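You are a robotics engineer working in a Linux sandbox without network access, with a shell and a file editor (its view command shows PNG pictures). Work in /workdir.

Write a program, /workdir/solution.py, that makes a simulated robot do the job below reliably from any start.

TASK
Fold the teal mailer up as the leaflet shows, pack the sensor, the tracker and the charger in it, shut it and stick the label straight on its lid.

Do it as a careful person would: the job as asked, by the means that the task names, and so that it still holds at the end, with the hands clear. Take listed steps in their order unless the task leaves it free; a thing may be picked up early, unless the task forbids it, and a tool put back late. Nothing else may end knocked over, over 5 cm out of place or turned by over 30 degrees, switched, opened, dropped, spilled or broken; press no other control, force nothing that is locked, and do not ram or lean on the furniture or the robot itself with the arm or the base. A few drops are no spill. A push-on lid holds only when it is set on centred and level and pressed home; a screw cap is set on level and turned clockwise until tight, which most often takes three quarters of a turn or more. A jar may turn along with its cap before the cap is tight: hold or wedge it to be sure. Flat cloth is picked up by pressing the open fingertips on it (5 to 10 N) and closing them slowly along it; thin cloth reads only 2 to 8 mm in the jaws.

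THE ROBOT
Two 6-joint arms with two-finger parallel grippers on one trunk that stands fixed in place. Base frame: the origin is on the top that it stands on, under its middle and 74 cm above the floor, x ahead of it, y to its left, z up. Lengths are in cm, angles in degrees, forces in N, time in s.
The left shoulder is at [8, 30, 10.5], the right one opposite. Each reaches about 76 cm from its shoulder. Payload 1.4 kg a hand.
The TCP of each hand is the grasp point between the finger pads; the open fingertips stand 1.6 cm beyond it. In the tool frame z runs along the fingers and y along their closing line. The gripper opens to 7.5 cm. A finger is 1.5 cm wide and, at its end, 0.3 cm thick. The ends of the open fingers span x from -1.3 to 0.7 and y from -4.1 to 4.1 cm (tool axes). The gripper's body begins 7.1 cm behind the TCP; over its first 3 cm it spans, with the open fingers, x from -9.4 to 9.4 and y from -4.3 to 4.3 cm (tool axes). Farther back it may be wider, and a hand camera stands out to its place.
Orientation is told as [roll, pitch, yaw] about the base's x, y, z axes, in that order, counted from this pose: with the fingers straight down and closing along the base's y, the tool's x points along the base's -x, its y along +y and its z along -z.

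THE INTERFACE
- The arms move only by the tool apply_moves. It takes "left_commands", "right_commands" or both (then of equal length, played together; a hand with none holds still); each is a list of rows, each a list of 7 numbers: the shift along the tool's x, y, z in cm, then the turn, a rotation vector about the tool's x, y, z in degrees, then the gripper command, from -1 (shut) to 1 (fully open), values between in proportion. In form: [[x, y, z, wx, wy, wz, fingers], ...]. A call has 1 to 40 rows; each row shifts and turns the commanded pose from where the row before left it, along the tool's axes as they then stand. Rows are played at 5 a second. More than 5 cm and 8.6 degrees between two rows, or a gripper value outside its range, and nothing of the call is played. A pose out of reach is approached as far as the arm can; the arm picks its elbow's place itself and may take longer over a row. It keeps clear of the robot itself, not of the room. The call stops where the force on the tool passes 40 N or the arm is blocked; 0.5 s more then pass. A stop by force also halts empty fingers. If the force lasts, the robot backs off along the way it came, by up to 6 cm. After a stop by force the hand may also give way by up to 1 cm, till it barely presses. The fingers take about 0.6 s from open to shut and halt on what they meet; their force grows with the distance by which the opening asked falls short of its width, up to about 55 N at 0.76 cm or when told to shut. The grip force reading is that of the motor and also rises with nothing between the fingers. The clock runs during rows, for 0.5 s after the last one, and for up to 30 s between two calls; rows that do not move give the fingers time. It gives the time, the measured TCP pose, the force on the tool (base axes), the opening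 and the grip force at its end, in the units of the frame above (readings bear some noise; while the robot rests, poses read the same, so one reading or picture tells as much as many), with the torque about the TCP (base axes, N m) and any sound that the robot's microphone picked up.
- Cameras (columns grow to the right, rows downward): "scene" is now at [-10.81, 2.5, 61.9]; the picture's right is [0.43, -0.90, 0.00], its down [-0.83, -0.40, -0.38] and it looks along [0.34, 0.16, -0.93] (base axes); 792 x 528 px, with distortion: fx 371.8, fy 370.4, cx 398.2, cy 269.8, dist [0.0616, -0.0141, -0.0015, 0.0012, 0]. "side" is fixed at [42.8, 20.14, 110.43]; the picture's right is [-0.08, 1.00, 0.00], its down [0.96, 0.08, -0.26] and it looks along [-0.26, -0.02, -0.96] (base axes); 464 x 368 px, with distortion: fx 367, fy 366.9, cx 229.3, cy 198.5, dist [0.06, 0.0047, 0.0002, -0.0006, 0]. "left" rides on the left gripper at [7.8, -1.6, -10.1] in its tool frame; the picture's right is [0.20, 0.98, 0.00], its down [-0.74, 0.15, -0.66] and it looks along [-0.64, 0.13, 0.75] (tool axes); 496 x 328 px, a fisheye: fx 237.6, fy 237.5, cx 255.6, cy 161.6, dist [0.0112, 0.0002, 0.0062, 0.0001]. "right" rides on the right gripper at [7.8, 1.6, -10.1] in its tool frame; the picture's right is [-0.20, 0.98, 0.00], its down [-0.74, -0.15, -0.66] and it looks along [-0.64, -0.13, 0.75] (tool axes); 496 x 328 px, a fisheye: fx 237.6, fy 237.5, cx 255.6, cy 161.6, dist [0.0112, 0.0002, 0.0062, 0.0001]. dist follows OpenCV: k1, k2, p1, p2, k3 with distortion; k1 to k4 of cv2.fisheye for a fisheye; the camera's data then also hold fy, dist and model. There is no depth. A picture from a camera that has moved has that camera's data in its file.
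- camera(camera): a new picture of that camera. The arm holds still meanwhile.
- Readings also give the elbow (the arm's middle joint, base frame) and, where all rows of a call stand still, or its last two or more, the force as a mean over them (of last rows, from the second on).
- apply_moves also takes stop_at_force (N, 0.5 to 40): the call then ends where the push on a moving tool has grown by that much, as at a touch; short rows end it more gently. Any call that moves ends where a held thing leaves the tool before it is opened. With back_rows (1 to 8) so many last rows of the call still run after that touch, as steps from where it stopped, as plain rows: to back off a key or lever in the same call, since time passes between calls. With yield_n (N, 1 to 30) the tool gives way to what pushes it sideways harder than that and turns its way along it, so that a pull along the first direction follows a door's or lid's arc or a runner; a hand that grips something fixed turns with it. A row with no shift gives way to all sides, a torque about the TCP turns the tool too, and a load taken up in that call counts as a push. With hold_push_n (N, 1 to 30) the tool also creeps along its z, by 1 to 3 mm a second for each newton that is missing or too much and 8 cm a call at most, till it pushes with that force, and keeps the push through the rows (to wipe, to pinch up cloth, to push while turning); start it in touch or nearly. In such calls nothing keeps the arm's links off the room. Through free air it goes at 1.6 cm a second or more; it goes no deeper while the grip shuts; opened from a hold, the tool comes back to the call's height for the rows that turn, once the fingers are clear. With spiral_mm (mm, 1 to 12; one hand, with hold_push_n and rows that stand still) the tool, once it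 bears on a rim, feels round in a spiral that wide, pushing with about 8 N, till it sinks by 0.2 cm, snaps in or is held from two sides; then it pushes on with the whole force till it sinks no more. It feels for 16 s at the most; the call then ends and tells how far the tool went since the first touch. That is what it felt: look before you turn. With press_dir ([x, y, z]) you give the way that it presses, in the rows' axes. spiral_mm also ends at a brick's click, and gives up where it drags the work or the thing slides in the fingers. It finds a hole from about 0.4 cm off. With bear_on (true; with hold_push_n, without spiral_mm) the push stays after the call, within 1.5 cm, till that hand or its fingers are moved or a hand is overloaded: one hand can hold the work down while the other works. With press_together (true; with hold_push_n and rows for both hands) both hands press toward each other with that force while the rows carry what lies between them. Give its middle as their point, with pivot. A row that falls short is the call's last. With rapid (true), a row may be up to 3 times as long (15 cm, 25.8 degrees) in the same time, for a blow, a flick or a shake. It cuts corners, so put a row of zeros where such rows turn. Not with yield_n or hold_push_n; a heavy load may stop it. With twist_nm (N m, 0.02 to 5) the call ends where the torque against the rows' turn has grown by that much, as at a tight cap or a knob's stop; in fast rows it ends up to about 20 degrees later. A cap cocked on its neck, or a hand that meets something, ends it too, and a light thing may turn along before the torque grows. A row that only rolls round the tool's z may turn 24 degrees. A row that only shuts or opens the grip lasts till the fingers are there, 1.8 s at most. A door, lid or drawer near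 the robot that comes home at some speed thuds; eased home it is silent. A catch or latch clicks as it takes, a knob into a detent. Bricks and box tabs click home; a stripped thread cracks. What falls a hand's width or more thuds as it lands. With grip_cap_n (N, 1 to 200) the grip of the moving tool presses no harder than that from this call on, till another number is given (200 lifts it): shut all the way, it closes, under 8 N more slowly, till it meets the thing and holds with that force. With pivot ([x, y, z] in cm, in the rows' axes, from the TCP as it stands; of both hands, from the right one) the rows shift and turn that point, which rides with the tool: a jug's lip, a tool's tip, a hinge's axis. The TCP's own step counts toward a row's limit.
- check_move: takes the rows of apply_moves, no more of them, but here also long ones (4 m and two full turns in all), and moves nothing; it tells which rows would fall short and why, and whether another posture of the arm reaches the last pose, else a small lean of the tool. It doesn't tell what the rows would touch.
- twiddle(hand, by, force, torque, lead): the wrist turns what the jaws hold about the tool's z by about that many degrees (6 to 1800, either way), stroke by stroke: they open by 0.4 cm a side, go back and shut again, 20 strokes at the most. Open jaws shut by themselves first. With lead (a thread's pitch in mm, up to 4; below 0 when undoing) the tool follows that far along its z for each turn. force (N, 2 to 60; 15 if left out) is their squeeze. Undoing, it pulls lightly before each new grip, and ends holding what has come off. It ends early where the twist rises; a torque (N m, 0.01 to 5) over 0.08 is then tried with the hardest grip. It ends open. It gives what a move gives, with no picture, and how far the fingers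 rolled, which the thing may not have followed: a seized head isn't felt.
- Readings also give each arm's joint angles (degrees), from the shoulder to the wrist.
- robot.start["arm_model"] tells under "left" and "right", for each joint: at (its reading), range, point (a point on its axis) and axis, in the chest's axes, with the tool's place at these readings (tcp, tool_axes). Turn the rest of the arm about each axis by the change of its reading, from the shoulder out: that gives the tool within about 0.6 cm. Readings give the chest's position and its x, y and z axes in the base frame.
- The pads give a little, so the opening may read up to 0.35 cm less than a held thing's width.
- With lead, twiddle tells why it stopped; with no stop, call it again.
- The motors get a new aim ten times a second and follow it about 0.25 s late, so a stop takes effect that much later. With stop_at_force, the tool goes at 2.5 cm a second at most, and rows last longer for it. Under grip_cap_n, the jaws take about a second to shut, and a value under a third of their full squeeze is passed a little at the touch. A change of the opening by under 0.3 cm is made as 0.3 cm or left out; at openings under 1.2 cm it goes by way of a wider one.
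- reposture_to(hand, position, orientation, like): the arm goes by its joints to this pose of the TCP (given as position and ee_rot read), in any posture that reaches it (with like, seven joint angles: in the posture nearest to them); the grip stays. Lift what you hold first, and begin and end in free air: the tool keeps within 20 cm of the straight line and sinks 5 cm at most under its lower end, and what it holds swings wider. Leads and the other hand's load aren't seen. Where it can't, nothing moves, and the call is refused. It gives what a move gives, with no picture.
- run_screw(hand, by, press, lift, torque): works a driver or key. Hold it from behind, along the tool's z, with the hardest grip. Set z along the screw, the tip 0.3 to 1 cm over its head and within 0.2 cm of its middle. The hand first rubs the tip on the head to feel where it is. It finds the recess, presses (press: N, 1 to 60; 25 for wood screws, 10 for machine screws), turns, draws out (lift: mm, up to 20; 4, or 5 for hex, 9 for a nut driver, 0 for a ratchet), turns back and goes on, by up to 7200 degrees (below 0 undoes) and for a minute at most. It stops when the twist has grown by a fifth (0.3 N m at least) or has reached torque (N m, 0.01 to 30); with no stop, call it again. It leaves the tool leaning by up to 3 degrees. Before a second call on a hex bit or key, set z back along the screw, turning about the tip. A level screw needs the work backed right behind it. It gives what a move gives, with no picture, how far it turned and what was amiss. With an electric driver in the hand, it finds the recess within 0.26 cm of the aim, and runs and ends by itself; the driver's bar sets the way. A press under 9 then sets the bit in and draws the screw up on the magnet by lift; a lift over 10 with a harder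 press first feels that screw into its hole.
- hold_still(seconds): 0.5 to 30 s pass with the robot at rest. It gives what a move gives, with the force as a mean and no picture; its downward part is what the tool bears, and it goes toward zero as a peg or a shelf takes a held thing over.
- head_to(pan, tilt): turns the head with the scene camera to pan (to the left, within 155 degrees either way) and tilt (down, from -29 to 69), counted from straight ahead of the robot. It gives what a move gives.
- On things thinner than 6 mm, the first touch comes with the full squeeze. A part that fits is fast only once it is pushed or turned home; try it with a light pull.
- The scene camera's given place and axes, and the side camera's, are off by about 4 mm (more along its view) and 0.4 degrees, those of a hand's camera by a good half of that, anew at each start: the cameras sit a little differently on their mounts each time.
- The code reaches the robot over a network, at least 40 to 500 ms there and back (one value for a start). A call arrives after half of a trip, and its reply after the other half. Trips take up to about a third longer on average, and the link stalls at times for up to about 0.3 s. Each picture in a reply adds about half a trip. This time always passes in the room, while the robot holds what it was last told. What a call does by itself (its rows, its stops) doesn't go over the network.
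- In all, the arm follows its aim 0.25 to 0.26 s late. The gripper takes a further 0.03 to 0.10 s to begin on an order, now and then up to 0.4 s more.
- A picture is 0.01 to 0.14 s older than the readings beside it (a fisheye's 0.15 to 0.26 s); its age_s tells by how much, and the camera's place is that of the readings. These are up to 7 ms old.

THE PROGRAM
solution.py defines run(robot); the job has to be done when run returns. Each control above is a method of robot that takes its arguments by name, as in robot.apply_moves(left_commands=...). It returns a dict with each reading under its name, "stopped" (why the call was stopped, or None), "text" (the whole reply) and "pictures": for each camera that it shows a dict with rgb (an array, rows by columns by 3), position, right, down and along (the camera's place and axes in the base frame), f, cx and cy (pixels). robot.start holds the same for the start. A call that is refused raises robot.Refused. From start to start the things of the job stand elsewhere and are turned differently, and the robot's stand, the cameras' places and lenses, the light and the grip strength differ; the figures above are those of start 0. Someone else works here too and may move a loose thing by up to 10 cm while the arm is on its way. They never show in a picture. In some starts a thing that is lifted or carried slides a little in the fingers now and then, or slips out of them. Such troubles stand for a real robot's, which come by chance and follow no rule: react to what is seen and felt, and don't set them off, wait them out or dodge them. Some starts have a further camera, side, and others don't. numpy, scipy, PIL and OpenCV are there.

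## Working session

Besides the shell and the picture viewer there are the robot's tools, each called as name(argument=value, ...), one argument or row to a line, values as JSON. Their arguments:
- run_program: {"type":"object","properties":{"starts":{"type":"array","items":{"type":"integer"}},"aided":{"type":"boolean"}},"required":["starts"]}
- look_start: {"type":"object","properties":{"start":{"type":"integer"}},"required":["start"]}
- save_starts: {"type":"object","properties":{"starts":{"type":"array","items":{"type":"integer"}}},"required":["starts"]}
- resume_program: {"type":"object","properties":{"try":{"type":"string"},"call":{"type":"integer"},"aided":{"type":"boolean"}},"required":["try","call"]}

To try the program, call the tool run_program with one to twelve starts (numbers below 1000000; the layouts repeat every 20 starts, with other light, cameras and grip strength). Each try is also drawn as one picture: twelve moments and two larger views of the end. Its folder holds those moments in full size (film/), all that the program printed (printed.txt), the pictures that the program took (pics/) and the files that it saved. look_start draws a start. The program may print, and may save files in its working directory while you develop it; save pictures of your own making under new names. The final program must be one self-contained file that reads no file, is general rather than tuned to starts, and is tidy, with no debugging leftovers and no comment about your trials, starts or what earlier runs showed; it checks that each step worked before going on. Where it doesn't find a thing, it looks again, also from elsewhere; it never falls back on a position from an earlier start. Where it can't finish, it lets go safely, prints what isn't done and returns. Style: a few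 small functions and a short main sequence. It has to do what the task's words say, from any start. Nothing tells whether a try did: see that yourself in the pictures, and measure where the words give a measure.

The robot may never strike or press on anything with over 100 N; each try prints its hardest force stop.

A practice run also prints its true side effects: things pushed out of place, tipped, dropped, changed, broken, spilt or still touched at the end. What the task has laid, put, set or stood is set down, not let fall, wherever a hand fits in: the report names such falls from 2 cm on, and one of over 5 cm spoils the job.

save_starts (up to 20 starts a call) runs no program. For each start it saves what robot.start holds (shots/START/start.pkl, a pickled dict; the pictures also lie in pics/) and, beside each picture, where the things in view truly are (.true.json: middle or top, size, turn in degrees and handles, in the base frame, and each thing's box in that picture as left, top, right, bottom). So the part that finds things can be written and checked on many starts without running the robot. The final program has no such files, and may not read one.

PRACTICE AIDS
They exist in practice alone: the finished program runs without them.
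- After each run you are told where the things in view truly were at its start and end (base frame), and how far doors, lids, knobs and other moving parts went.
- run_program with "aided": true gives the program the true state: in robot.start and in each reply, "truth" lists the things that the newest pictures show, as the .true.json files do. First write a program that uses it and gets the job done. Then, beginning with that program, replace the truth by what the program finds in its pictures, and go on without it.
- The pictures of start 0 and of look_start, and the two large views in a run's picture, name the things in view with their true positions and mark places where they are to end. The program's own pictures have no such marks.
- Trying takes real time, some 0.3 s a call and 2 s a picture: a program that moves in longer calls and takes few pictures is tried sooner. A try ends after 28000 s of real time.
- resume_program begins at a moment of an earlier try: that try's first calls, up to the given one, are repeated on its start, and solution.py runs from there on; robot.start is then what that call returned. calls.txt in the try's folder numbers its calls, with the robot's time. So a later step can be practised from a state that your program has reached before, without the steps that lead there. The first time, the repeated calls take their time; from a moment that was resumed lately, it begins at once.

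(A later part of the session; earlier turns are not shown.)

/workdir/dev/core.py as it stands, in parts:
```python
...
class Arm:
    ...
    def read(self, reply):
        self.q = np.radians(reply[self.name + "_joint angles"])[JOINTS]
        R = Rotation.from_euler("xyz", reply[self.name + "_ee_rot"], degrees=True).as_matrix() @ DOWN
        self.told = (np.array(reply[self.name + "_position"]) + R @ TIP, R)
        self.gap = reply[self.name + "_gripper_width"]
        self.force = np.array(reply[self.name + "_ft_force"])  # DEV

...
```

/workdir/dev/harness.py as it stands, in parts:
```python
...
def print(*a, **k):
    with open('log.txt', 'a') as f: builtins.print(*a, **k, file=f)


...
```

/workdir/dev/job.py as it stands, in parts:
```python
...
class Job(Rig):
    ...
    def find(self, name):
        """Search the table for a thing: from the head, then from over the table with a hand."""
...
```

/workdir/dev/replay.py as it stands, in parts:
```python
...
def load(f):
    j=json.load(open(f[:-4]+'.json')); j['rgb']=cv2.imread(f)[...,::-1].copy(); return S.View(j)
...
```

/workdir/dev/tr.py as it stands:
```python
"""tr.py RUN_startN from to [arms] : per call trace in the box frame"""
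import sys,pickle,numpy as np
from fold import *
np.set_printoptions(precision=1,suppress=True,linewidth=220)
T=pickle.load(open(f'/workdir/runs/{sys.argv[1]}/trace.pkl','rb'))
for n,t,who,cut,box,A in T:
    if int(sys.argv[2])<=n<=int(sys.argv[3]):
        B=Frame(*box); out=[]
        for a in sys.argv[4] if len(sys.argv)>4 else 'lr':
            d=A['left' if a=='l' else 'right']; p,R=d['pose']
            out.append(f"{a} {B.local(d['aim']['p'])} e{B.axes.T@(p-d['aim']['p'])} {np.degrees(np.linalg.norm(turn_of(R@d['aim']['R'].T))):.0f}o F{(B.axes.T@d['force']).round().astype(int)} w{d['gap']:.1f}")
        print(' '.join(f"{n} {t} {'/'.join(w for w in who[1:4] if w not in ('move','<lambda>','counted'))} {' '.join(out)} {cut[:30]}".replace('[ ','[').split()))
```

```bash
cd /workdir; grep -E 'AGAIN|STUCK|ALL DONE|CRASH|Starting|REFUSED|SLOW' runs/058_start*/log.txt | grep -v 'lies in the way' | cut -c9-200; sed -n '/== 7/,$p' runs/058_start111/log.txt | cut -c1-200; cat dev/label.py
```

```text
_start100/log.txt:Starting this step again: the tracker is not in the fingers.
_start100/log.txt:Starting this step again: the arm was held up (stopped in row 24 (right hand): the arm was blocked (arm near the robot's body); the commanded pose is now the measured one).
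_start100/log.txt:  AGAIN 2 the blank would not slide to the table's edge
_start100/log.txt:  AGAIN 2 a side wall has not locked
_start100/log.txt:ALL DONE
_start101/log.txt:  AGAIN 2 the mailer could not be put in place
_start101/log.txt:ALL DONE
_start102/log.txt:  AGAIN 2 the blank would not slide to the table's edge
_start102/log.txt:ALL DONE
_start103/log.txt:Starting this step again: the tracker is not in the fingers.
_start103/log.txt:ALL DONE
_start104/log.txt:Starting this step again: the charger is not to be seen.
_start104/log.txt:ALL DONE
_start105/log.txt:  AGAIN 2 the front wall does not stand
_start105/log.txt:Starting this step again: the arm was held up (stopped in row 11 (right hand): the force on the tool passed its limit at 40 N (the readings are from after the stop); the comm
_start105/log.txt:  AGAIN 2 the label is not on the lid
_start105/log.txt:Starting this step again: the label is not to be seen.
_start105/log.txt:  AGAIN 3 the label is not on the lid
_start105/log.txt:Starting this step again: the label is not to be seen.
_start105/log.txt:STUCK Stuck('the label is not on the lid') 552
_start106/log.txt:  AGAIN 2 the blank would not slide to the table's edge
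_start106/log.txt:  AGAIN 2 the mailer could not be put in place
_start106/log.txt:ALL DONE
_start109/log.txt:Starting this step again: the sensor had to be turned first.
_start109/log.txt:  AGAIN 2 the sensor is not in the mailer
_start109/log.txt:  SLOW 519 dab 137
_start109/log.txt:ALL DONE
_start110/log.txt:ALL DONE
_start111/log.txt:  AGAIN 2 the label is not on the lid
_start111/log.txt:  AGAIN 3 the label is not on the lid
_start111/log.txt:STUCK Stuck('the label is not on the lid') 621
_start112/log.txt:  AGAIN 2 the mailer could not be put in place
_start112/log.txt:Starting this step again: the sensor had to be turned first.
_start112/log.txt:  AGAIN 2 the sensor is not in the mailer
_start112/log.txt:Starting this step again: the sensor had to be turned first.
_start112/log.txt:  AGAIN 3 the sensor is not in the mailer
_start112/log.txt:Starting this step again: the tracker is not in the fingers.
_start112/log.txt:  AGAIN 2 the tracker is not in the mailer
_start112/log.txt:ALL DONE
_start99/log.txt:ALL DONE
== 7.1 the lid does not stay shut call 484 t 1190.8 cpu 93
  F 487 label scene [13.7 53.4 28.3] err [ 0.5  0.2 -0.7] z 7.5 tilt 0 
70 -15 0
    492 1214.5 l aim [2.  0.3 8.5] is [ 2.1 -0.3  8.7] rot 1 F [-5. -1. -3.] w 0.0
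  H 497 [ 4.5 -2.4 17.7 13.4] 1.5 true [ 54.4 -16.8  -8.2] 84 0
  F 499 label scene None true [13.2, 53.2, 7.5] 29.0 z 7.5 tilt 0 
  l 501 1239.1 [0.6] [ 26.2  -5.9 -54.3] err [0.1 0.1 0.7]
    506 1253.3 l aim [3.  0.3 7.5] is [3.1 0.1 7.2] rot 1 F [-0.  0.  3.] w 0.0
    506 1253.3 r aim [-2.  -0.   6.4] is [-2.1  0.6  6.3] rot 1 F [-6.  0. 15.] w 2.99
    512 1271.0 r aim [-0.7 -0.   6.4] is [-0.9  0.5  6.4] rot 1 F [-3. -0. 15.] w 2.99
    514 1275.1 r aim [0.6 0.  6.4] is [0.6 0.5 6.5] rot 1 F [-4.  1. 16.] w 3.03
    516 1279.1 r aim [1.8 0.  6.4] is [1.6 0.4 6.5] rot 1 F [-5. -1. 15.] w 2.99
    518 1283.0 r aim [3.  0.  6.4] is [2.9 0.4 6.6] rot 1 F [-3. -1. 15.] w 2.99
    520 1287.0 r aim [ 3.9 -0.   6.4] is [3.8 0.5 6.6] rot 1 F [-4.  1. 16.] w 2.99
    522 1291.9 r aim [-2.2  0.   6.4] is [-2.2  0.5  6.4] rot 1 F [-0. -1. 12.] w 2.99
    524 1296.0 r aim [-3.4 -0.   6.4] is [-3.2  0.5  6.3] rot 1 F [-0.  0. 12.] w 2.99
  l 528 1303.9 [1.1] [ 26.2  -5.8 -54.8] err [ 0.2 -0.   0.2]
  F 529 label scene None true [13.2, 53.2, 7.5] 29.0 z 7.5 tilt 0 
  AGAIN 2 the label is not on the lid
  F 532 label scene [13.7 53.4 28.4] err [ 0.5  0.2 -0.6] z 7.5 tilt 0 
70 -15 0
    537 1329.4 l aim [2.  0.2 8.5] is [ 2.1 -0.2  8.5] rot 2 F [-6. -2. -2.] w 0.0
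  H 542 [ 4.  -2.7 23.7 12.6] 1.6 true [ 54.3 -16.7  -8.2] 84 0
  F 544 label scene None true [13.2, 53.2, 7.5] 29.0 z 7.5 tilt 0 
  l 546 1353.9 [0.5] [ 26.1  -5.7 -54.6] err [0.1 0.1 0.4]
    553 1370.7 l aim [3.  0.3 7.5] is [3.3 0.7 7.4] rot 1 F [-0. -1.  3.] w 0.0
    553 1370.7 r aim [-2.   0.   6.4] is [-1.9  0.5  6.4] rot 1 F [-4. -1. 15.] w 2.99
    559 1389.6 r aim [-0.7  0.   6.4] is [-0.7  0.5  6.4] rot 1 F [-1.  1. 13.] w 2.99
    561 1393.7 r aim [0.6 0.  6.4] is [0.5 0.3 6.5] rot 1 F [-3. -0. 16.] w 2.99
    563 1397.9 r aim [1.8 0.  6.4] is [1.8 0.4 6.5] rot 1 F [-5.  1. 16.] w 3.03
    565 1401.8 r aim [ 3.  -0.   6.4] is [3.1 0.3 6.6] rot 1 F [-2.  3. 14.] w 2.99
    567 1405.7 r aim [ 3.9 -0.   6.4] is [3.9 0.2 6.7] rot 1 F [-2.  0. 16.] w 2.99
    569 1410.7 r aim [-2.2 -0.   6.4] is [-2.2  0.3  6.3] rot 1 F [-1.  2. 12.] w 2.99
    571 1414.7 r aim [-3.4  0.   6.4] is [-3.4  0.3  6.3] rot 0 F [-0. -0. 12.] w 2.99
  l 575 1422.5 [1.2] [ 26.2  -5.6 -55.2] err [ 0.2 -0.  -0.2]
  F 576 label scene None true [13.2, 53.2, 7.5] 29.0 z 7.5 tilt 0 
  AGAIN 3 the label is not on the lid
  F 579 label scene [13.7 53.4 28.4] err [ 0.5  0.2 -0.6] z 7.5 tilt 0 
70 -15 0
    583 1446.5 l aim [2.  0.2 8.5] is [ 2.2 -0.2  8.6] rot 1 F [-6. -2. -2.] w 0.0
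  H 588 [ 5.4 -2.2  8.3 10.3] 2.1 true [ 54.2 -15.9  -8.2] 84 0
  F 590 label scene None true [13.2, 53.2, 7.5] 29.0 z 7.5 tilt 0 
  l 592 1470.9 [0.5] [ 26.1  -5.5 -54.9] err [0.1 0.1 0.1]
    598 1486.5 l aim [3.  0.3 7.5] is [2.9 0.5 7.7] rot 1 F [ 0. -0.  4.] w 0.0
    598 1486.5 r aim [-2.   0.   6.4] is [-2.   0.6  6.4] rot 1 F [-4.  1. 16.] w 2.99
    604 1504.9 r aim [-0.7 -0.   6.4] is [-0.6  0.3  6.4] rot 1 F [-4. -1. 14.] w 2.99
    606 1509.0 r aim [0.6 0.  6.4] is [0.7 0.2 6.5] rot 1 F [-3.  1. 18.] w 2.99
    608 1513.1 r aim [1.8 0.  6.4] is [1.8 0.4 6.5] rot 1 F [-3.  1. 17.] w 2.99
    610 1517.0 r aim [ 3.  -0.   6.4] is [3.1 0.3 6.6] rot 1 F [-2. -0. 16.] w 2.99
    612 1521.0 r aim [3.9 0.  6.4] is [4.  0.2 6.6] rot 1 F [-3.  0. 15.] w 2.99
    614 1525.9 r aim [-2.2  0.   6.4] is [-2.1  0.3  6.4] rot 0 F [-1. -0. 13.] w 2.99
    616 1530.0 r aim [-3.4  0.   6.4] is [-3.1  0.4  6.3] rot 1 F [ 0. -1. 12.] w 2.99
  l 620 1537.9 [1.3] [ 26.1  -5.4 -55. ] err [ 0.1 -0.  -0. ]
  F 621 label scene None true [13.2, 53.2, 7.5] 29.0 z 7.5 tilt 0 
STUCK Stuck('the label is not on the lid') 621
from pack import *

LID_TOP, FEEDER_TOP = 6.45, 7.5


def label_axes(slope, skew, twist=0.0):
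    """Hand axes in the label's frame for a pinch that bends its end up by slope and sideways by twist."""
    return spin(np.radians([twist, -slope, 0])) @ pointing(way(180 + skew, 0), -way(90 + skew, 0))


def label_on_feeder(job, arm=None):
    label = find_thing("label", job.plan((10, 52), 26, FEEDER_TOP, arm, pan=35))
    job.compare_thing("label", label, arm)  # DEV
    return label


def find_label(job):
    """The label on its feeder, with u toward the end that juts out; the left arm first leans out of the way."""
    for spot, arm in (((52, 14, 16), None), ((45, 5, 24), None), ((10, 52, 7.5), job.left)):
        if arm:
            job.peer(arm, spot)
        else:
            job.travel({job.left: Aim(spot, hand(spot[1] - 36, 30), OPEN)})
        label = label_on_feeder(job, arm)
        if label:
            label = Frame(label.x, label.y, wrapped(label.yaw, 180))
            body = [(u, v, z) for u in np.linspace(-10, 1.8, 7) for v in np.linspace(-6, 6, 7) for z in (2, 5, FEEDER_TOP)]
            job.feeder = np.array([label.at(p) for p in body + [(4, v, FEEDER_TOP) for v in range(-3, 4)]])
            return label
    raise Stuck("the label is not to be seen")


def scoop(label, slope, skew, twist):
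    """Aims that bring one finger under the label's jutting end, bend that up and close on it."""
    R, wide = label_axes(slope, skew, twist), max(3.8, (0.7 + 1.4 * np.sin(np.radians(slope))) / np.cos(np.radians(slope)))

    def lifted(share, gap):
        tip = (1.6, -skew / 60, FEEDER_TOP) + 2.65 * way(0, -share * slope) - 1.55 * way(0, -slope)
        return label.aim(tip, R, gap, finger=-Z)

    under, out = lifted(0, wide + 1).but(by=min(0, slope / 45 - 1.3) * Z), 0.7 + 1.55 * np.cos(np.radians(slope))
    return [under.but(by=label.axes @ (out + 0.3, 0, 0.5)), under.but(by=label.axes @ (out, 0, 0)), under,
            lifted(0.35, 0.79 * wide), lifted(0.7, 2), lifted(1, 1), lifted(1, 0)]


def choose_grip(arm, label):
    """The flattest and straightest pinch that the arm reaches, and its path up to where the label hangs free."""
    grips = [(slope, skew, twist) for slope in range(15, 71, 5) for skew in range(-45, 31, 15) for twist in (0, 10, -10)]
    for slope, skew, twist in sorted(grips, key=lambda grip: grip[0] + 0.5 * abs(grip[1]) + 3 * abs(grip[2])):
        path = scoop(label, slope, skew, twist)
        if arm.reaches(path[2::2], 0.3) and arm.posture(path[0])[1] < 0.4 and arm.posture(path[2])[0][4] < np.radians(163):
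            with suppress(Stuck):
                return (slope, skew, twist), path + first_reached(arm, (
                    [label.aim((u, -skew / 60, 13.5), label_axes(steep, skew + by, twist))]
                    for u in (3, 5, 7, 10) for by in (0, -15, -30, -50) for steep in (slope + 10, 50, 60, 40)), 0.4)
    raise Stuck("the label is out of reach")


def take_label(job):
    """Peel the label off and show it to the head camera; tells the pinch's skew and where the label lies in it."""
    arm, seen = job.left, find_label(job)
    (slope, skew, twist), path = choose_grip(arm, seen)
    print(slope, skew, twist)  # DEV
    job.travel({arm: path[0]})
    job.move({arm: path[1]}, rest=1)
    job.settle([arm])
    job.move({arm: path[2:7]}, 2, rest=4)
    local(job, seen, arm)  # DEV
    job.move({arm: path[7]}, 4)
    shown = Frame(job.edge - 3, job.box.y + 5, job.box.yaw + 180)
    job.travel({arm: shown.aim((0, 0, 16), label_axes(30, skew))})
    plan = job.plan((shown.x + 3, shown.y), 14, 13)
    plan.hide_dark()
    held = find_held_label(plan, arm.pose()[0], shown.axes @ turn(Y, -30))
    job.compare_held(plan, shown)  # DEV
    if held is None and label_on_feeder(job):
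        raise Stuck("the label has stayed on the feeder")
    behind, aside, askew = (1.2, skew / 45, twist * np.sin(np.radians(slope))) if held is None else held
    return skew - askew * (1 if abs(askew) > 7 else 0.6), behind, aside


def on_label(label, u):
    return label.aim((u, 0, LID_TOP), hand(-20, 40), 3)


def dab(job, label):
    """Press the label on with the right hand, spot by spot."""
    for u in (-0.7, 0.6, 1.8, 3, 3.9, -2.2, -3.4):
        touch = on_label(label, u)
        above = touch.but(by=1.2 * Z)
        job.move({job.right: [above, above, touch] + [touch.but(force=-7 * Z)] * 4}, 6)
        local(job, label, job.right)  # DEV
        job.move({job.right: [touch, above]}, 6)
    job.lift(job.right, by=4)


def label_place(box):
    """Where the leaflet shows the label, with u toward the lid's hinge."""
    return Frame(*box.at((0, 1.8, 0))[:2], box.yaw + 180)


def lay_label(job):
    """Touch the label's far end down, roll the rest on, and hold it with the other hand while the fingers slide off."""
    (arm, presser), (skew, behind, aside) = job.arms, take_label(job)
    job.box = job.moved() or job.box
    goal = label_place(job.box)

    def lay(chord, above=0.0):
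        return goal.aim((-4.25, -aside, LID_TOP + above) + (8.5 - behind) * way(0, -chord), label_axes(30, skew))

    job.move({arm: lay(50, 1.5)}, 10, rest=1)
    job.settle([arm])
    job.move({arm: [lay(chord) for chord in (50, 42, 36, 29, 22, 15, 8)]}, 4, rest=1)
    press = on_label(goal, -2)
    job.travel({presser: press.but(by=4 * Z)})
    job.move({presser: [press, press.but(force=-6 * Z)]}, 6, rest=1)
    local(job, goal, arm, presser)  # DEV
    job.move({arm: arm.aim.but(gap=0.8)}, rest=2)
    job.move({arm: arm.aim.but(by=goal.axes @ (3.5, 0, 0))}, 3, rest=1)
    job.lift(arm)
    job.aside(arm)
    job.lift(presser, by=1.2)
    dab(job, goal)


def label_on_lid(job):
    label, goal = find_thing("label", job.plan((job.box.x, job.box.y), 16, LID_TOP)), label_place(job.box)
    job.compare_thing("label", label, None)  # DEV
    return label and Frame(label.x, label.y, goal.yaw + wrapped(label.yaw - goal.yaw, 180))


def stick_label(job):
    """Lay the label on the lid, and press it on once more if it has come to lie beside its place."""
    job.insist(lambda: lay_label(job), lambda: label_on_lid(job), "the label is not on the lid")
    label = label_on_lid(job)
    if label and label.differs(label_place(job.box), 1.5, 7):
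        job.travel({job.right: on_label(label, 0).but(by=4 * Z)})
        dab(job, label)
        job.aside()
    if not label or label.differs(label_place(job.box), 4, 7):
        raise Stuck("the label does not lie straight on the lid")
```

```bash
cd /workdir; sed -n '/== 7/,$p' runs/058_start105/log.txt | cut -c1-200; grep -n -B12 -A8 'held up' runs/058_start105/log.txt | cut -c1-200 | head -60; sed -n '/def find_thing/,$p' dev/find.py; ls runs/058_start111/fit_049* runs/058_start111/fit_05[48]*;  ls runs/058_start105/pics | grep png | tail -22 | tr '\n' ' '
```

```text
== 7.1 the lid does not stay shut call 487 t 1131.5 cpu 83
  F 490 label scene [ 5.7 50.1 18.3] err [0.2 0.  0.3] z 7.5 tilt 0 
30 -45 0
    495 1152.5 l aim [2.6 0.7 8. ] is [2.8 0.9 9. ] rot 1 F [-3. -3.  5.] w 0.03
  H 500 [ 0.7 -0.8  2.4  4.1] 0.2 true [-2.8 -0.9 -2. ] 3 36
  l 501 1170.8 [0.5] [ 25.8  -5.8 -54.8] err [-0.  -0.2  1.2]
    508 1187.4 l aim [3.5 0.8 7.5] is [3.4 0.9 7.5] rot 0 F [1. 0. 3.] w 0.03
    508 1187.4 r aim [-2.   0.   6.4] is [-2.   0.6  6.5] rot 1 F [-3.  0. 14.] w 3.0
    515 1207.7 r aim [-0.7  0.   6.4] is [-1.   0.4  6.5] rot 1 F [-3.  1. 15.] w 3.0
    517 1211.6 r aim [ 0.6 -0.   6.4] is [0.3 0.3 6.6] rot 1 F [-4. -0. 16.] w 3.0
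    519 1215.5 r aim [ 1.8 -0.   6.4] is [1.5 0.3 6.6] rot 1 F [-4.  1. 16.] w 3.0
    521 1219.2 r aim [ 3.  -0.   6.4] is [2.7 0.1 6.7] rot 1 F [-1. -0. 14.] w 3.0
    523 1223.0 r aim [ 3.9 -0.   6.4] is [3.7 0.2 6.8] rot 1 F [-3. -1. 16.] w 3.0
     ! 525 1227.2 stopped: stopped in row 11 (right hand): the force on the tool passed its limit at 40 N (the readin
Starting this step again: the arm was held up (stopped in row 11 (right hand): the force on the tool passed its limit at 40 N (the readings are from after the stop); the commanded pose is now the meas
  l 528 1234.3 [0.6] [ 25.6  -5.7 -55.6] err [-0.  -0.2  0.4]
  AGAIN 2 the label is not on the lid
  F 531 label scene None true [26.6, -4.7, 6.4] -238.0 z 6.4 tilt 2 
  F 533 label scene None true [26.6, -4.7, 6.4] -238.0 z 6.4 tilt 2 
  F 536 label left None true [26.6, -4.7, 6.4] -238.0 z 6.4 tilt 2 
Starting this step again: the label is not to be seen.
  l 540 1274.9 [0.6] [ 25.6  -5.7 -55.6] err [ 0.  -0.2  0.4]
  AGAIN 3 the label is not on the lid
  F 543 label scene None true [26.6, -4.7, 6.4] -238.0 z 6.4 tilt 2 
  F 545 label scene None true [26.6, -4.7, 6.4] -238.0 z 6.4 tilt 2 
  F 548 label left None true [26.6, -4.7, 6.4] -238.0 z 6.4 tilt 2 
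Starting this step again: the label is not to be seen.
  l 552 1315.4 [0.6] [ 25.6  -5.7 -55.5] err [-0.  -0.2  0.5]
STUCK Stuck('the label is not on the lid') 552
182-30 -45 0
183-    495 1152.5 l aim [2.6 0.7 8. ] is [2.8 0.9 9. ] rot 1 F [-3. -3.  5.] w 0.03
184-  H 500 [ 0.7 -0.8  2.4  4.1] 0.2 true [-2.8 -0.9 -2. ] 3 36
185-  l 501 1170.8 [0.5] [ 25.8  -5.8 -54.8] err [-0.  -0.2  1.2]
186-    508 1187.4 l aim [3.5 0.8 7.5] is [3.4 0.9 7.5] rot 0 F [1. 0. 3.] w 0.03
187-    508 1187.4 r aim [-2.   0.   6.4] is [-2.   0.6  6.5] rot 1 F [-3.  0. 14.] w 3.0
188-    515 1207.7 r aim [-0.7  0.   6.4] is [-1.   0.4  6.5] rot 1 F [-3.  1. 15.] w 3.0
189-    517 1211.6 r aim [ 0.6 -0.   6.4] is [0.3 0.3 6.6] rot 1 F [-4. -0. 16.] w 3.0
190-    519 1215.5 r aim [ 1.8 -0.   6.4] is [1.5 0.3 6.6] rot 1 F [-4.  1. 16.] w 3.0
191-    521 1219.2 r aim [ 3.  -0.   6.4] is [2.7 0.1 6.7] rot 1 F [-1. -0. 14.] w 3.0
192-    523 1223.0 r aim [ 3.9 -0.   6.4] is [3.7 0.2 6.8] rot 1 F [-3. -1. 16.] w 3.0
193-     ! 525 1227.2 stopped: stopped in row 11 (right hand): the force on the tool passed its limit at 40 N (the readin
194:Starting this step again: the arm was held up (stopped in row 11 (right hand): the force on the tool passed its limit at 40 N (the readings are from after the stop); the commanded pose is now the 
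195-  l 528 1234.3 [0.6] [ 25.6  -5.7 -55.6] err [-0.  -0.2  0.4]
196-  AGAIN 2 the label is not on the lid
197-  F 531 label scene None true [26.6, -4.7, 6.4] -238.0 z 6.4 tilt 2 
198-  F 533 label scene None true [26.6, -4.7, 6.4] -238.0 z 6.4 tilt 2 
199-  F 536 label left None true [26.6, -4.7, 6.4] -238.0 z 6.4 tilt 2 
200-Starting this step again: the label is not to be seen.
201-  l 540 1274.9 [0.6] [ 25.6  -5.7 -55.6] err [ 0.  -0.2  0.4]
202-  AGAIN 3 the label is not on the lid
def find_thing(name, plan):
    """Pose of a thing whose top lies on the plan's level, or None if nothing there is like it."""
    tone, size = likeness(name, plan), SIZES[name]

    def faces(pose):
        top = CORNERS * size @ turn(Z, -pose[2]) + (pose[0], pose[1], plan.level)
        foot = top - 0.85 * size[2] * Z * (name != "sensor")
        return [(np.array([top[k - 1], top[k], foot[k], foot[k - 1]]), 1) for k in range(4)] + [(top, 1)]

    plan.tried = []  # DEV
    for pose, inside, around in oblongs(plan, tone, size):
        near = cv2.dilate(plan.paint(faces(pose)), np.ones((int(2.4 / plan.cell),) * 2))
        seen = np.clip((tone - around) / max(inside - around, 0.01) * 2 - 0.5, 0, 1) * near
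        outlines = cv2.findContours(np.uint8(seen > 0.7), cv2.RETR_EXTERNAL, cv2.CHAIN_APPROX_SIMPLE)[0]
        seen = cv2.drawContours(np.float32(seen), [cv2.convexHull(outline) for outline in outlines], -1, 1, -1)
        pose = plan.fit(seen, faces, pose, (0.15, 0.15, 3), (0.8, 0.5, 0.3, 0.3, 0.2, 0.2))
        plan.tried += [np.round([*pose, inside, around, plan.cost(seen, faces(pose))], 2).tolist()]  # DEV
        if plan.cost(seen, faces(pose)) < 3:
            return Frame(*pose)
    return None


def find_held_label(plan, tip, axes):
    """How far the label reaches behind the fingertips, its shift to their left and its turn from these axes, or None."""
    seen = np.clip(likeness("label", plan) * 3 - 1.3, 0, 1)

    def faces(x):
        return [(tip + (CORNERS * SIZES["label"] + (x[0] - 4.25, x[1], 0)) @ (axes @ turn(Z, x[2]) @ turn(Y, -x[3])).T, 1)]

    x = plan.fit(seen, faces, (1.4, 0, 0, 6), (0.2, 0.2, 2, 0.5), (1.5, 1, 0.6, 0.4, 0.3, 0.2, 0.2))
    near = cv2.dilate(plan.paint(faces(x)), np.ones((9, 9)))
    plan.dbg = x, plan.cost(seen * near, faces(x)), seen, plan.paint(faces(x))  # DEV
    return x[:3] if plan.cost(seen * near, faces(x)) < 5 < np.sum(seen * near * plan.heed) * plan.cell ** 2 else None
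runs/058_start111/fit_0497.jpg
runs/058_start111/fit_0542.jpg
runs/058_start111/fit_0546.jpg
runs/058_start111/fit_0588.jpg
478_scene.png 481_right.png 488_scene.png 499_scene.png 500_scene.png 503_scene.png 506_side.png 514_side.png 517_side.png 521_scene.png 525_scene.png 535_scene.png 536_scene.png 564_scene.png 567_scene.png 569_scene.png 572_left.png 576_scene.png 579_scene.png 581_scene.png 584_left.png 588_scene.png 
```

View /workdir/runs/058_start111/fit_0497.jpg

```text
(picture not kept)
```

```bash
cd /workdir; for f in runs/0[45]*_start*/log.txt; do python3 - $f <<'E'
import sys,re,numpy as np
L=open(sys.argv[1]).read().split('\n')
for i,l in enumerate(L):
    m=re.match(r'^(\d+) (-?\d+) (-?\d+)$',l)
    if m and 'label' in L[i-1]:
        a=re.findall(r'\[([^\]]*)\]',L[i-1])
        if len(a)<2: continue
        p=np.array(a[0].split(),float); e=np.array(a[1].split(),float); y=np.radians(p[2]); 
        if abs(p[2])>90: y+=np.pi
        nxt=next((x for x in L[i+1:i+6] if ' l aim' in x),''); H=next((x for x in L[i+1:i+9] if x.startswith('  H')),'')
        print(f"{int(m[1]):3d} {int(m[2]):4d} {int(m[3]):3d}", sys.argv[1].split('/')[1].replace('_start','/'), p.round().astype(int), 'eu %.1f'%(e[0]*np.cos(y)+e[1]*np.sin(y)), re.sub(r' +',' ',nxt[nxt.find('aim'):]), re.sub(r' +',' ',H[8:34]))
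E
done | sort -n | awk '$1>=45' | cut -c1-190
```

```text
 45   30   0 049/16 [ -1  49 147] eu -0.1 aim [ 2.4 -0.5 8.3] is [ 2.1 -0.6 8.3] rot 0 F [-4. 3. 3.] w 0.03 [ 1.5 0.4 -1.8 5.7] 0.2 
 45   30   0 057/96 [  0  49 147] eu 0.1 aim [ 2.4 -0.5 8.3] is [ 2.1 -0.6 8.3] rot 1 F [-4. 1. 2.] w 0.03 [ 1.4 0.2 -1.8 5.8] 0.1 
 50  -45   0 045/7 [10 61 34] eu 0.8 aim [2.4 0.8 8.5] is [2.3 0.7 9.1] rot 1 F [-7. -0. -0.] w 0.03 [ 1. -1.4 125.8 33.9] 
 50  -45   0 049/27 [10 60 35] eu 0.4 aim [2.3 0.7 8.3] is [1.8 0.7 8.9] rot 0 F [-7. -0. -0.] w 0.03 [ 1.9 -1.3 1.4 4.6] 0.2 
 50  -45   0 057/107 [10 60 34] eu 0.3 aim [2.3 0.7 8.3] is [2.2 0.6 8.7] rot 1 F [-6. -1. -1.] w 0.03 [ 1.2 -0.9 2.2 3.7] 0.2 
 55  -45   0 053/67 [10 60 36] eu 0.4 aim [2.2 0.8 8.4] is [2.2 0.6 8.5] rot 1 F [-6. 0. -1.] w 0.03 [ 0.7 -1. 0.8 3.4] 0.5 
 55  -45   0 053/71 [14 54 27] eu 0.5 aim [2.2 0.7 8.4] is [2. 0.8 9.3] rot 2 F [-5. -0. 3.] w 0.02 [ 1. -0.7 3.1 4.6] 0.1 
 55  -45   0 057/91 [13 54 28] eu 0.4 aim [2.2 0.8 8.4] is [2.1 0.8 8.8] rot 1 F [-6. 0. -1.] w 0.03 [ 1.5 -1.1 2.2 4.5] 0.1 
 60   30  10 045/14 [  4  45 148] eu 0.2 aim [ 2.2 -0.5 8.6] is [ 2. -0.3 9.2] rot 1 F [-0. 3. 7.] w 0.1 [ 1.2 -0.2 99.1 30.5] 1.0 
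 70   15   0 053/74 [  4  45 148] eu 0.2 aim [ 2. -0.3 8.5] is [ 1.4 -0.1 8.7] rot 1 F [-3. 3. 2.] w 0.03 [ 1.5 -0.2 -1.4 4.8] 0.7 
 70   15   0 057/94 [  4  45 148] eu 0.2 aim [ 2. -0.3 8.5] is [ 1.6 -0.1 9. ] rot 1 F [-3. 3. 6.] w 0.04 [ 1. -0.4 -0.1 5.5] 0.5 
 70  -15   0 045/11 [14 53 27] eu 0.3  
 70  -15   0 046/6 [14 54 36] eu 0.1 aim [2. 0.3 8.5] is [1.6 0.2 9.4] rot 0 F [-6. -1. 1.] w 0.04 [ 1.4 -0. -2.3 3.2] 0.4 
 70  -15   0 049/11 [14 53 29] eu 0.3 aim [2. 0.3 8.5] is [1.2 0. 9.1] rot 1 F [-6. -1. -1.] w 0.02 [ 1.3 0.4 -1.2 4.3] 0.1 
 70  -15   0 050/46 [14 54 36] eu -0.0 aim [2. 0.2 8.5] is [1.8 0.1 8.9] rot 0 F [-6. -2. -3.] w 0.03 
 70  -15   0 058/106 [14 55 37] eu 0.4 aim [2. 0.3 8.5] is [1.5 0.4 9.2] rot 0 F [-6. -1. -1.] w 0.02 [ 1. -1. -2.1 4. ] 0.5 
 70  -15   0 058/111 [14 53 28] eu 0.5 aim [2. 0.2 8.5] is [ 2.1 -0.2 8.5] rot 2 F [-6. -2. -2.] w 0.0 [ 4. -2.7 23.7 12.6] 1.6 
 70  -15   0 058/111 [14 53 28] eu 0.5 aim [2. 0.2 8.5] is [ 2.2 -0.2 8.6] rot 1 F [-6. -2. -2.] w 0.0 [ 5.4 -2.2 8.3 10.3] 2.1 
 70  -15   0 058/111 [14 53 28] eu 0.5 aim [2. 0.3 8.5] is [ 2.1 -0.3 8.7] rot 1 F [-5. -1. -3.] w 0.0 [ 4.5 -2.4 17.7 13.4] 1.5 
```

```bash
cd /workdir/dev; python3 tr.py 058_start105 520 527 r 2>&1 | cut -c1-200; grep -n '^52[3-6]\b\|^ *52[3-6] ' ../runs/058_start105/calls.txt | cut -c1-400; cat > /tmp/g.py <<'E'
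import pickle, glob, numpy as np, collections
C=collections.Counter(); D=collections.Counter()
for f in sorted(glob.glob('/workdir/runs/05[378]_start*/trace.pkl')):
    T=pickle.load(open(f,'rb'))
    for n,t,who,cut,box,a in T:
        if 'raise_back' in who and 'overbend' in who: C[a['left']['gap']]+=1
        if 'lay_label' in who and 'take_label' not in who and 'dab' not in who and a['left']['aim']['gap']==0 and '111' not in f: D[a['left']['gap']]+=1
print('empty',sorted(C.items())); print('label',sorted(D.items()))
E
python3 /tmp/g.py; grep -h ' F .* label scene \[.*z 7.5' ../runs/05[0378]*/log.txt | python3 -c "
import sys,re,numpy as np
R=[[np.array(x.split(),float) for x in re.findall(r'\[([^\]]*)\]',l)] for l in sys.stdin]
E=np.array([r[1] for r in R if len(r)>1]); print(len(E),E.mean(0),E.std(0),E.min(0),E.max(0))"
```

```text
520 1216.9 dab/lay_label r [-1.8 1.8 7.7] e[0.2 -0.2 -0.4] 1o F[1 -1 -4] w3.0
521 1219.2 dab/lay_label r [-3. 1.8 6.5] e[0.3 -0.1 0.2] 1o F[1 0 14] w3.0
522 1220.6 dab/lay_label r [-3. 1.8 7.7] e[0.2 -0. -0.2] 1o F[0 -1 -4] w3.0
523 1223.0 dab/lay_label r [-3.9 1.8 6.5] e[0.2 -0.2 0.3] 1o F[3 1 16] w3.0
524 1224.3 dab/lay_label r [-3.9 1.8 7.7] e[0.1 -0.2 -0.4] 1o F[0 0 -4] w3.0
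525 1227.2 dab/lay_label r [2.2 1.8 6.5] e[0.2 -0.3 0.1] 1o F[0 -1 2] w3.0 stopped in row 11 (right hand)
526 1229.8 let_go/insist r [4.2 0.9 10.9] e[0.1 0.2 -0.3] 0o F[-1 0 -3] w5.0
527 1234.3 travel/aside r [27.2 -10.2 13. ] e[-0.1 0. 0. ] 0o F[-1 1 -3] w5.0
523:523 1223.0 s apply_moves
524:524 1224.3 s apply_moves
525:525 1227.2 s apply_moves
526:526 1229.8 s apply_moves
empty [(0.0, 453)]
label [(0.01, 19), (0.02, 59), (0.03, 89), (0.04, 10)]
88 [ 0.13409091  0.09318182 -0.28863636] [0.18271088 0.19702068 0.53159961] [-0.2 -0.4 -2. ] [0.5 0.5 1.2]
```

```bash
cd /workdir/dev; sed -n '/^class Arm/,$p' core.py
```

```text
class Arm:
    """Kinematics of one arm, with the joint zero errors and the friction of its soft joints."""

    def __init__(self, start, name):
        model, chest = start["arm_model"][name], np.array([0.0, 0.0, 10.5])
        self.name, self.side = name, 1 if name == "left" else -1
        self.home = np.radians(model["at"])[JOINTS]
        self.limits = np.radians(model["range"])[JOINTS]
        self.points = np.array(model["point"])[JOINTS] + chest
        self.axes = np.array([unit(model["axis"][j]) for j in JOINTS])
        self.crosses = np.cross(np.eye(3), self.axes[:, None])
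        self.tool = Rotation.from_matrix(np.array(model["tool_axes"]).T).as_matrix()
        self.tip = np.array(model["tcp"]) + chest + self.tool @ TIP
        self.zero, self.mount, self.base = np.zeros(6), np.zeros(6), np.zeros(3)
        self.trim, self.way = np.zeros(6), np.zeros(6)
        self.read(start)
        self.sent, self.goal, self.aim = self.told, self.bent(), Aim(*self.pose(), OPEN)

    def chain(self, q):
        """Fingertip, tool axes, joint places and joint axes for one set of joint angles or a stack of them."""
        R, t, points, axes = np.eye(3), np.zeros(3), [], []
        for point, axis, cross, angle in zip(self.points, self.axes, self.crosses, np.moveaxis(q - self.home, -1, 0)):
            turned = R @ (np.eye(3) + np.multiply.outer(np.sin(angle), cross) + np.multiply.outer(1 - np.cos(angle), cross @ cross))
            t, R = t + (R - turned) @ point, turned
            points.append(R @ point + t)
            axes.append(R @ axis)
        return R @ self.tip + t, R @ self.tool, np.stack(points, -2), np.stack(axes, -2)

    def forward(self, q):
        p, R, points, axes = self.chain(q)
        return p, R, np.vstack([np.cross(axes, p - points).T, 15 * axes.T])

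    def balls(self, q, gap=0.0):
        """Centres and radii of balls that fill the hand and, after these, the arm from its wrist to its foot."""
        p, R, points, _ = self.chain(q)
        held = np.vstack([BALLS * (1, -self.side, 1, 1), FINGER + (0, gap / 2, 0, 0), FINGER - (0, gap / 2, 0, 0)])
        centres = [p[..., None, :] + held[:, :3] @ np.swapaxes(R, -1, -2), LINKS @ points]
        return np.concatenate(centres, -2), np.r_[held[:, 3], np.full(len(LINKS), 4.5)]

    def body(self):
        """Balls that cover the whole arm as it stands, with its foot and plate."""
        centres, radii = self.balls(self.bent(), self.gap)
        return np.vstack([centres, self.points[0] * (1, 1, 0) + [-7 * self.side * Y, Z, 9 * self.side * Y]]), np.r_[radii, 3, 4.5, 6]

    def clearance(self, q):
        """How far the hand keeps from its own arm, the mast and the leaflet."""
        (centres, radii), points = self.balls(q), self.chain(q)[2][..., None, :]
        centres, radii, foot = centres[..., :-len(LINKS), :], radii[:-len(LINKS)], self.points[0]
        gaps = [off_segment(centres, foot - 10 * Z, foot + 5.5 * Z) - 5, off_segment(centres, points[..., 1, :, :], points[..., 2, :, :]) - 4.8,
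                off_segment(centres, *MAST) - 3.3, np.linalg.norm(centres + 3 * Z, axis=-1) - 7.5, off_leaflet(centres)]
        return (np.min(gaps, 0) - radii).min(-1)

    def inverse(self, p, R, q, margin=0.0):
        low, high = (self.limits + self.zero[:, None] + np.radians([margin, -margin])).T
        for _ in range(60):
            at, axes, jacobian = self.forward(q)
            error = np.r_[p - at, 15 * turn_of(R @ axes.T)]
            if np.linalg.norm(error) < 0.005:
                break
            weight = np.array([1, 1, 1, 0.3, 0.3, 0.3])
            free = np.ones(6)
            for _ in range(2):
                J = jacobian * weight[:, None] * free
                step = J.T @ np.linalg.solve(J @ J.T + 0.05 * np.eye(6), error * weight)
                free = free * ~(((q <= low) & (step < 0)) | ((q >= high) & (step > 0)))
            if np.abs(step).max() < 1e-4:
                break
            q = np.clip(q + step * min(1, 0.3 / np.abs(step).max()), low, high)
        return q, np.linalg.norm(error)

    def read(self, reply):
        self.q = np.radians(reply[self.name + "_joint angles"])[JOINTS]
        R = Rotation.from_euler("xyz", reply[self.name + "_ee_rot"], degrees=True).as_matrix() @ DOWN
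        self.told = (np.array(reply[self.name + "_position"]) + R @ TIP, R)
        self.gap = reply[self.name + "_gripper_width"]
        self.force = np.array(reply[self.name + "_ft_force"])  # DEV

    def laden(self):
        return self.aim.gap == 0 and self.gap > 3

    def sag(self, q):
        """How far the weight of the hand bends each joint beyond what its motor reads."""
        _, R, jacobian = self.forward(q)
        return -SAG * (jacobian[2] + np.cross(-11 * R[:, 2], Z) @ jacobian[3:] / 15)

    def bent(self):
        return self.q + self.zero + self.sag(self.q)

    def pose(self):
        p, R, _ = self.forward(self.bent())
        return p + self.base, R

    def solve(self, aim, margin=1.5):
        return self.inverse(aim.p - self.base, aim.R, self.goal, margin)

    def posture(self, aim, margin=3.0):
        """Joint angles for an aim, wherever the arm is now, and by how much they miss it."""
        seed = self.home.copy()
        seed[0] = self.axes[0, 2] * np.arctan2(*(aim.p - 12 * aim.R[:, 2] - self.points[0])[1::-1])
        seed[5] -= self.axes[5] @ self.tool[:, 2] * turn_of(aim.R.T @ self.forward(seed)[1])[2]
        return self.inverse(aim.p - self.base, aim.R, seed, margin)

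    def room(self, aim):
        """The hand's clearance at an aim; there is none if it does not get there or meets the table."""
        q, miss = self.posture(aim)
        return -np.inf if miss > 0.1 or (aim.p + HULL @ aim.R.T)[:, 2].min() < 0.7 else self.clearance(q)

    def reaches(self, aims, room=0.7):
        return all(self.room(aim) > room for aim in aims)

    def swing(self, aim, obstacles):
        """Joint angles on the way to an aim, by three way points that are bred until the path keeps clear and a load keeps low."""
        end, gap, tree, dice = self.posture(aim)[0], max(aim.gap, self.gap), cKDTree(obstacles), np.random.default_rng(0)

        def paths(vias, count):
            knots = np.linspace(self.goal, end, 5) + np.pad(vias, ((0, 0), (1, 1), (0, 0)))
            blend = np.maximum(0, 1 - np.abs(np.linspace(0, 4, count + 1)[:, None] - np.arange(5)))
            return np.clip(blend @ knots, *(self.limits + self.zero[:, None] + np.radians([3, -3])).T)

        def costs(qs):
            centres, radii = self.balls(qs, gap)
            centres, radii = centres[..., :-UPPER_ARM, :] + self.base, radii[:-UPPER_ARM]
            rooms = np.min([tree.query(centres, distance_upper_bound=8)[0], centres[..., 2], off_leaflet(centres) - 3], 0) - radii
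            moved = np.linalg.norm(np.gradient(centres, axis=1), axis=-1)
            crowded = (np.maximum(0, 3.5 - rooms) ** 3 * moved).sum(-1) + 5 * np.maximum(0, 3 - self.clearance(qs)) ** 3 * moved.mean(-1)
            if self.laden():
                tips = self.chain(qs)[0][..., ::2]
                crowded += (np.maximum(0, tips - np.maximum(tips[:, :1], tips[:, -1:]) - 1.5) ** 2).sum(-1) * 20 * moved.mean(-1)
            return crowded.sum(1) + 8 * np.linalg.norm(np.diff(qs, axis=1), axis=-1).sum(1)

        high = self.posture(Aim((42, 30 * self.side, 30), hand(0, 40)))[0]
        bulge = (high - np.linspace(self.goal, end, 5)[1:4]) * (0, 1, 1, 1, 1, 0)
        vias = np.multiply.outer(np.linspace(0, 1.2, 7), bulge)
        for spread in np.geomspace(0.25, 0.04, 9):
            best = vias[np.argsort(costs(paths(vias, 32)))[:4]]
            vias = np.vstack([best, np.repeat(best, 9, 0) + dice.normal(0, spread, (36, 3, 6)) * (dice.random((36, 3, 6)) < 0.4)])
        return paths(best[:1], 4 * int(np.degrees(np.abs(end - self.goal).max()) / 24 + 2))[0, 1:]

    def resync(self):
        """Go on from where the arm stands, after the robot has set its command there."""
        self.sent, self.goal, self.aim = self.told, self.bent(), Aim(*self.pose(), self.aim.gap)

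    def command(self, aim):
        """The pose to send so that the hand comes to lie at the aim and exerts its force."""
        goal, _ = self.solve(aim)
        self.worst = max(getattr(self, 'worst', 0), self.solve(aim)[1])  # DEV
        self.way = np.clip(self.way + (goal - self.goal) / np.radians(0.15), -1, 1)
        self.goal, self.aim = goal, aim
        load = self.forward(goal)[2][:3].T @ aim.force / 100 / STIFFNESS
        q = goal - self.zero - self.sag(goal) + self.way * FRICTION + self.trim + load
        self.cmd = q  # DEV
        return self.forward(np.clip(q, *(self.limits + np.radians([0.3, -0.3])).T))[:2]

    def row(self, pose, share):
        """The row that takes the command by this share of its way to the pose."""
        (p0, R0), (p1, R1) = self.sent, pose
        R = R0 @ spin(turn_of(R0.T @ R1) * share)
        self.sent = (p0 - R0 @ TIP) * (1 - share) + (p1 - R1 @ TIP) * share + R @ TIP, R
        return row_between((p0, R0), self.sent, self.aim.gap)


def row_between(a, b, gap):
    shift = a[1].T @ (b[0] - b[1] @ TIP - a[0]) + TIP
    return np.r_[shift, np.degrees(turn_of(a[1].T @ b[1])), np.clip(2 * gap / OPEN - 1, -1, 1)].tolist()


def steps(a, b, stride, swing):
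    return int(np.ceil(max(1e-6, np.linalg.norm(a[0] - b[0]) / stride, np.degrees(np.linalg.norm(turn_of(a[1].T @ b[1]))) / swing)))


class Rig:
    """Both arms and their motion."""

    def __init__(self, robot):
        self.robot, self.clicks = robot, 0
        self.arms = self.left, self.right = Arm(robot.start, "left"), Arm(robot.start, "right")

    def obstacles(self):
        """Points that a swinging hand keeps away from."""
        return np.vstack([np.linspace(*MAST, 30) + 3.3 * way for way in (X, Y, -X, -Y)])

    def note(self, reply):
        """Take in a reply's readings, and tell why the call was cut short, if it was."""
        self.clicks += str(reply.get("heard")).count("click")
        short = " ".join(f"{name}: {reply[name]}" for name in reply if "out of reach" in name)
        for arm in self.arms:
            arm.read(reply)
            if reply["stopped"]:
                arm.resync()
            elif f"{arm.name} hand" in short:
                self.anchor(arm, reply)
        return reply["stopped"] or short

    def wait(self, seconds):
        self.note(self.robot.hold_still(seconds=seconds))

    def anchor(self, arm, reply):
        """Tell an arm whose command is not known to stay where this reply shows it."""
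        position, orientation, like = (reply[f"{arm.name}_{reading}"] for reading in ("position", "ee_rot", "joint angles"))
        with suppress(self.robot.Refused):
            self.robot.reposture_to(hand=arm.name, position=position, orientation=orientation, like=like)
        arm.read(reply)
        arm.resync()

    def play(self, ticks):
        """Send the arms through these aims, a row or more for each; tells how many were begun, and what cut it."""
        rows = []
        for count, tick in enumerate(ticks, 1):
            poses = {arm: arm.command(aim) for arm, aim in tick.items()}
            for left in range(max(steps(arm.sent, pose, 4.6, 8.5) for arm, pose in poses.items()), 0, -1):
                rows.append((count, {arm: (arm.row(pose, 1 / left), arm.sent, arm.goal, arm.aim) for arm, pose in poses.items()}))
        for arm in ticks[0]:  # DEV
            if arm.worst > 0.3: print('     ? IK', arm.name, round(arm.worst, 1), np.degrees(arm.goal).round())  # DEV
            arm.worst = 0  # DEV
        for first in range(0, len(rows), 40):
            chunk = rows[first:first + 40]
            try:
                reply = self.robot.apply_moves(**{f"{arm.name}_commands": [row[arm][0] for _, row in chunk] for arm in ticks[0]})
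            except self.robot.Refused as why:
                print('  REFUSED', why, [(a.name, np.round([row[a][0] for _, row in chunk], 2).tolist()) for a in ticks[0]])  # DEV
                reply = self.robot.hold_still(seconds=0.5)
                for arm in self.arms:
                    self.anchor(arm, reply)
                off = [sum(np.linalg.norm(arm.aim.p - state[3].p) for arm, state in states.items()) for _, states in chunk]
                return chunk[np.argmin(off)][0], f"the call broke off: {why}"
            last = re.search(r"row (\d+)", reply["stopped"] or " ".join(reply[name] for name in reply if "out of reach" in name))
            begun, states = chunk[min(int(last[1]), len(chunk)) - 1 if last else -1]
            for arm, state in states.items():
                _, arm.sent, arm.goal, arm.aim = state
            cut = self.note(reply)
            if cut:
                return begun, cut
        return len(ticks), None

    def move(self, paths, speed=15.0, rest=0):
        """Lead each arm through its list of aims, in step with the other, at speed cm/s."""
        paths = {arm: [arm.aim] + (path if isinstance(path, list) else [path]) for arm, path in paths.items()}
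        pressing = {arm: arm.aim for arm in self.arms if arm.aim.force.any()}
        ticks = []
        for k in range(1, max(map(len, paths.values()))):
            legs = {arm: (path[min(k - 1, len(path) - 1)], path[min(k, len(path) - 1)]) for arm, path in paths.items()}
            count = max(max(steps((a.p, a.R), (b.p, b.R), speed / 5, 7.0), int(np.linalg.norm(b.force - a.force) / 4)) for a, b in legs.values())
            ticks += [{arm: a.toward(b, i / count) for arm, (a, b) in legs.items()} for i in range(1, count + 1)]
        ticks += ticks[-1:] * rest
        for cuts in range(9):
            begun, cut = self.play(ticks)
            if not cut or ("out of reach" in cut and begun == len(ticks)):
                return
            if not re.search("left the tool|out of reach|broke off", cut):
                break
            ticks = [{**pressing, **tick} for tick in ticks[min(begun + cuts // 3, len(ticks) - 1):]]
        raise Stuck(f"the arm was held up ({cut})")

    def travel(self, aims, tolerance=0.5):
        """Swing the arms by their joints to these aims."""
        others = [centres + radii[:, None] * way for centres, radii in (arm.body() for arm in self.arms if arm not in aims) for way in (X, Y, Z, -X, -Y, -Z)]
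        swings = {arm: arm.swing(aim, np.vstack([self.obstacles(), *others])) for arm, aim in aims.items()}
        for arm in aims:
            arm.trim = np.zeros(6)
        self.move({arm: [Aim(p + arm.base, R, aims[arm].gap) for p, R, _ in map(arm.forward, qs)] for arm, qs in swings.items()}, 20, 1)
        self.settle(list(aims), tolerance, 2)

    def allows(self, arm, aim):
        """Whether the robot's own guard lets the hand come down to an aim and stray a little about it."""
        strays = [aim.but(by=by) for by in (7 * Z, -0.5 * Z, X, Y, -X, -Y)]
        qs = [*np.linspace(arm.goal, arm.posture(strays[0])[0], 7)[1:-1], *(arm.posture(stray)[0] for stray in strays)]
        poses = [arm.sent] + [arm.forward(q - arm.zero - arm.sag(q))[:2] for q in qs]
        rows = [row_between(a, b, aim.gap) for a, b in zip(poses, poses[1:])]
        short = re.search(r"short: row ([\d, ]+)", self.robot.check_move(**{f"{arm.name}_commands": rows})["text"])
        return not short or int(short[1].split(",")[-1]) <= 5

    def guide(self, arm, aims, speed=8.0, drift=(0, 0, 0)):
        """Go through the aims one by one, making up for the lag, but not where the hand presses hard."""
        for aim in aims:
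            self.move({arm: aim.but(by=drift)}, speed)
            lag = aim.p - arm.pose()[0]
            if np.linalg.norm(aim.force) > 7:
                lag -= unit(aim.force) * (unit(aim.force) @ lag)
            drift = np.clip(drift + 0.7 * lag, -2.5, 2.5)
        return drift

    def settle(self, arms, tolerance=0.2, tries=3):
        """In free air, trim the commands until the joints stand at their goals."""
        for _ in range(tries):
            off = [arm for arm in arms if np.linalg.norm(arm.forward(arm.bent())[0] - arm.forward(arm.goal)[0]) > tolerance]
            if not off:
                return
            for arm in off:
                error = arm.goal - arm.bent()
                short = (error * arm.way > 0) | (np.abs(error) < np.radians(0.15))
                arm.trim = np.clip(arm.trim + np.where(short, error, 0.5 * error), -0.02, 0.02)
                arm.way = np.where(short, arm.way, np.sign(error))
            self.move({arm: arm.aim for arm in off}, rest=1)

    def lift(self, *arms, by=8.0, gap=None):
        """Take the force off and go straight up."""
        loose = {arm: arm.aim.but(force=(0, 0, 0), gap=arm.aim.gap if gap is None else gap) for arm in arms}
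        self.move({arm: [aim, aim, aim.but(by=by * Z)] for arm, aim in loose.items()})

    def aside(self, *arms):
        """Take the hands out of the way and out of the picture."""
        for _ in range(3):
            aims = {arm: Aim((33, 34 * arm.side, 13), hand(0, 10), arm.aim.gap) for arm in arms or self.arms}
            aims = {arm: aim for arm, aim in aims.items() if np.linalg.norm(arm.aim.p - aim.p) > 1}
            if not aims:
                return
            with suppress(Stuck):
                self.travel(aims, np.inf)

    def let_go(self):
        """Set down what a hand carries, loosen the grips and draw back from the work."""
        for arm in self.arms:
            here = Aim(*arm.pose(), arm.aim.gap)
            if arm.laden():
                here = here.but(p=(*here.p[:2], 0.7))
            loose = here.but(gap=min(OPEN, arm.gap + 2))
            back = loose.but(by=-3 * loose.R[:, 2])
            if here.p[2] < 12.5 or arm.aim.force.any():
                with suppress(Stuck):
                    self.move({arm: [here, loose, loose, loose, back, back.but(by=max(2, 10 - back.p[2]) * Z)]}, speed=8)
```

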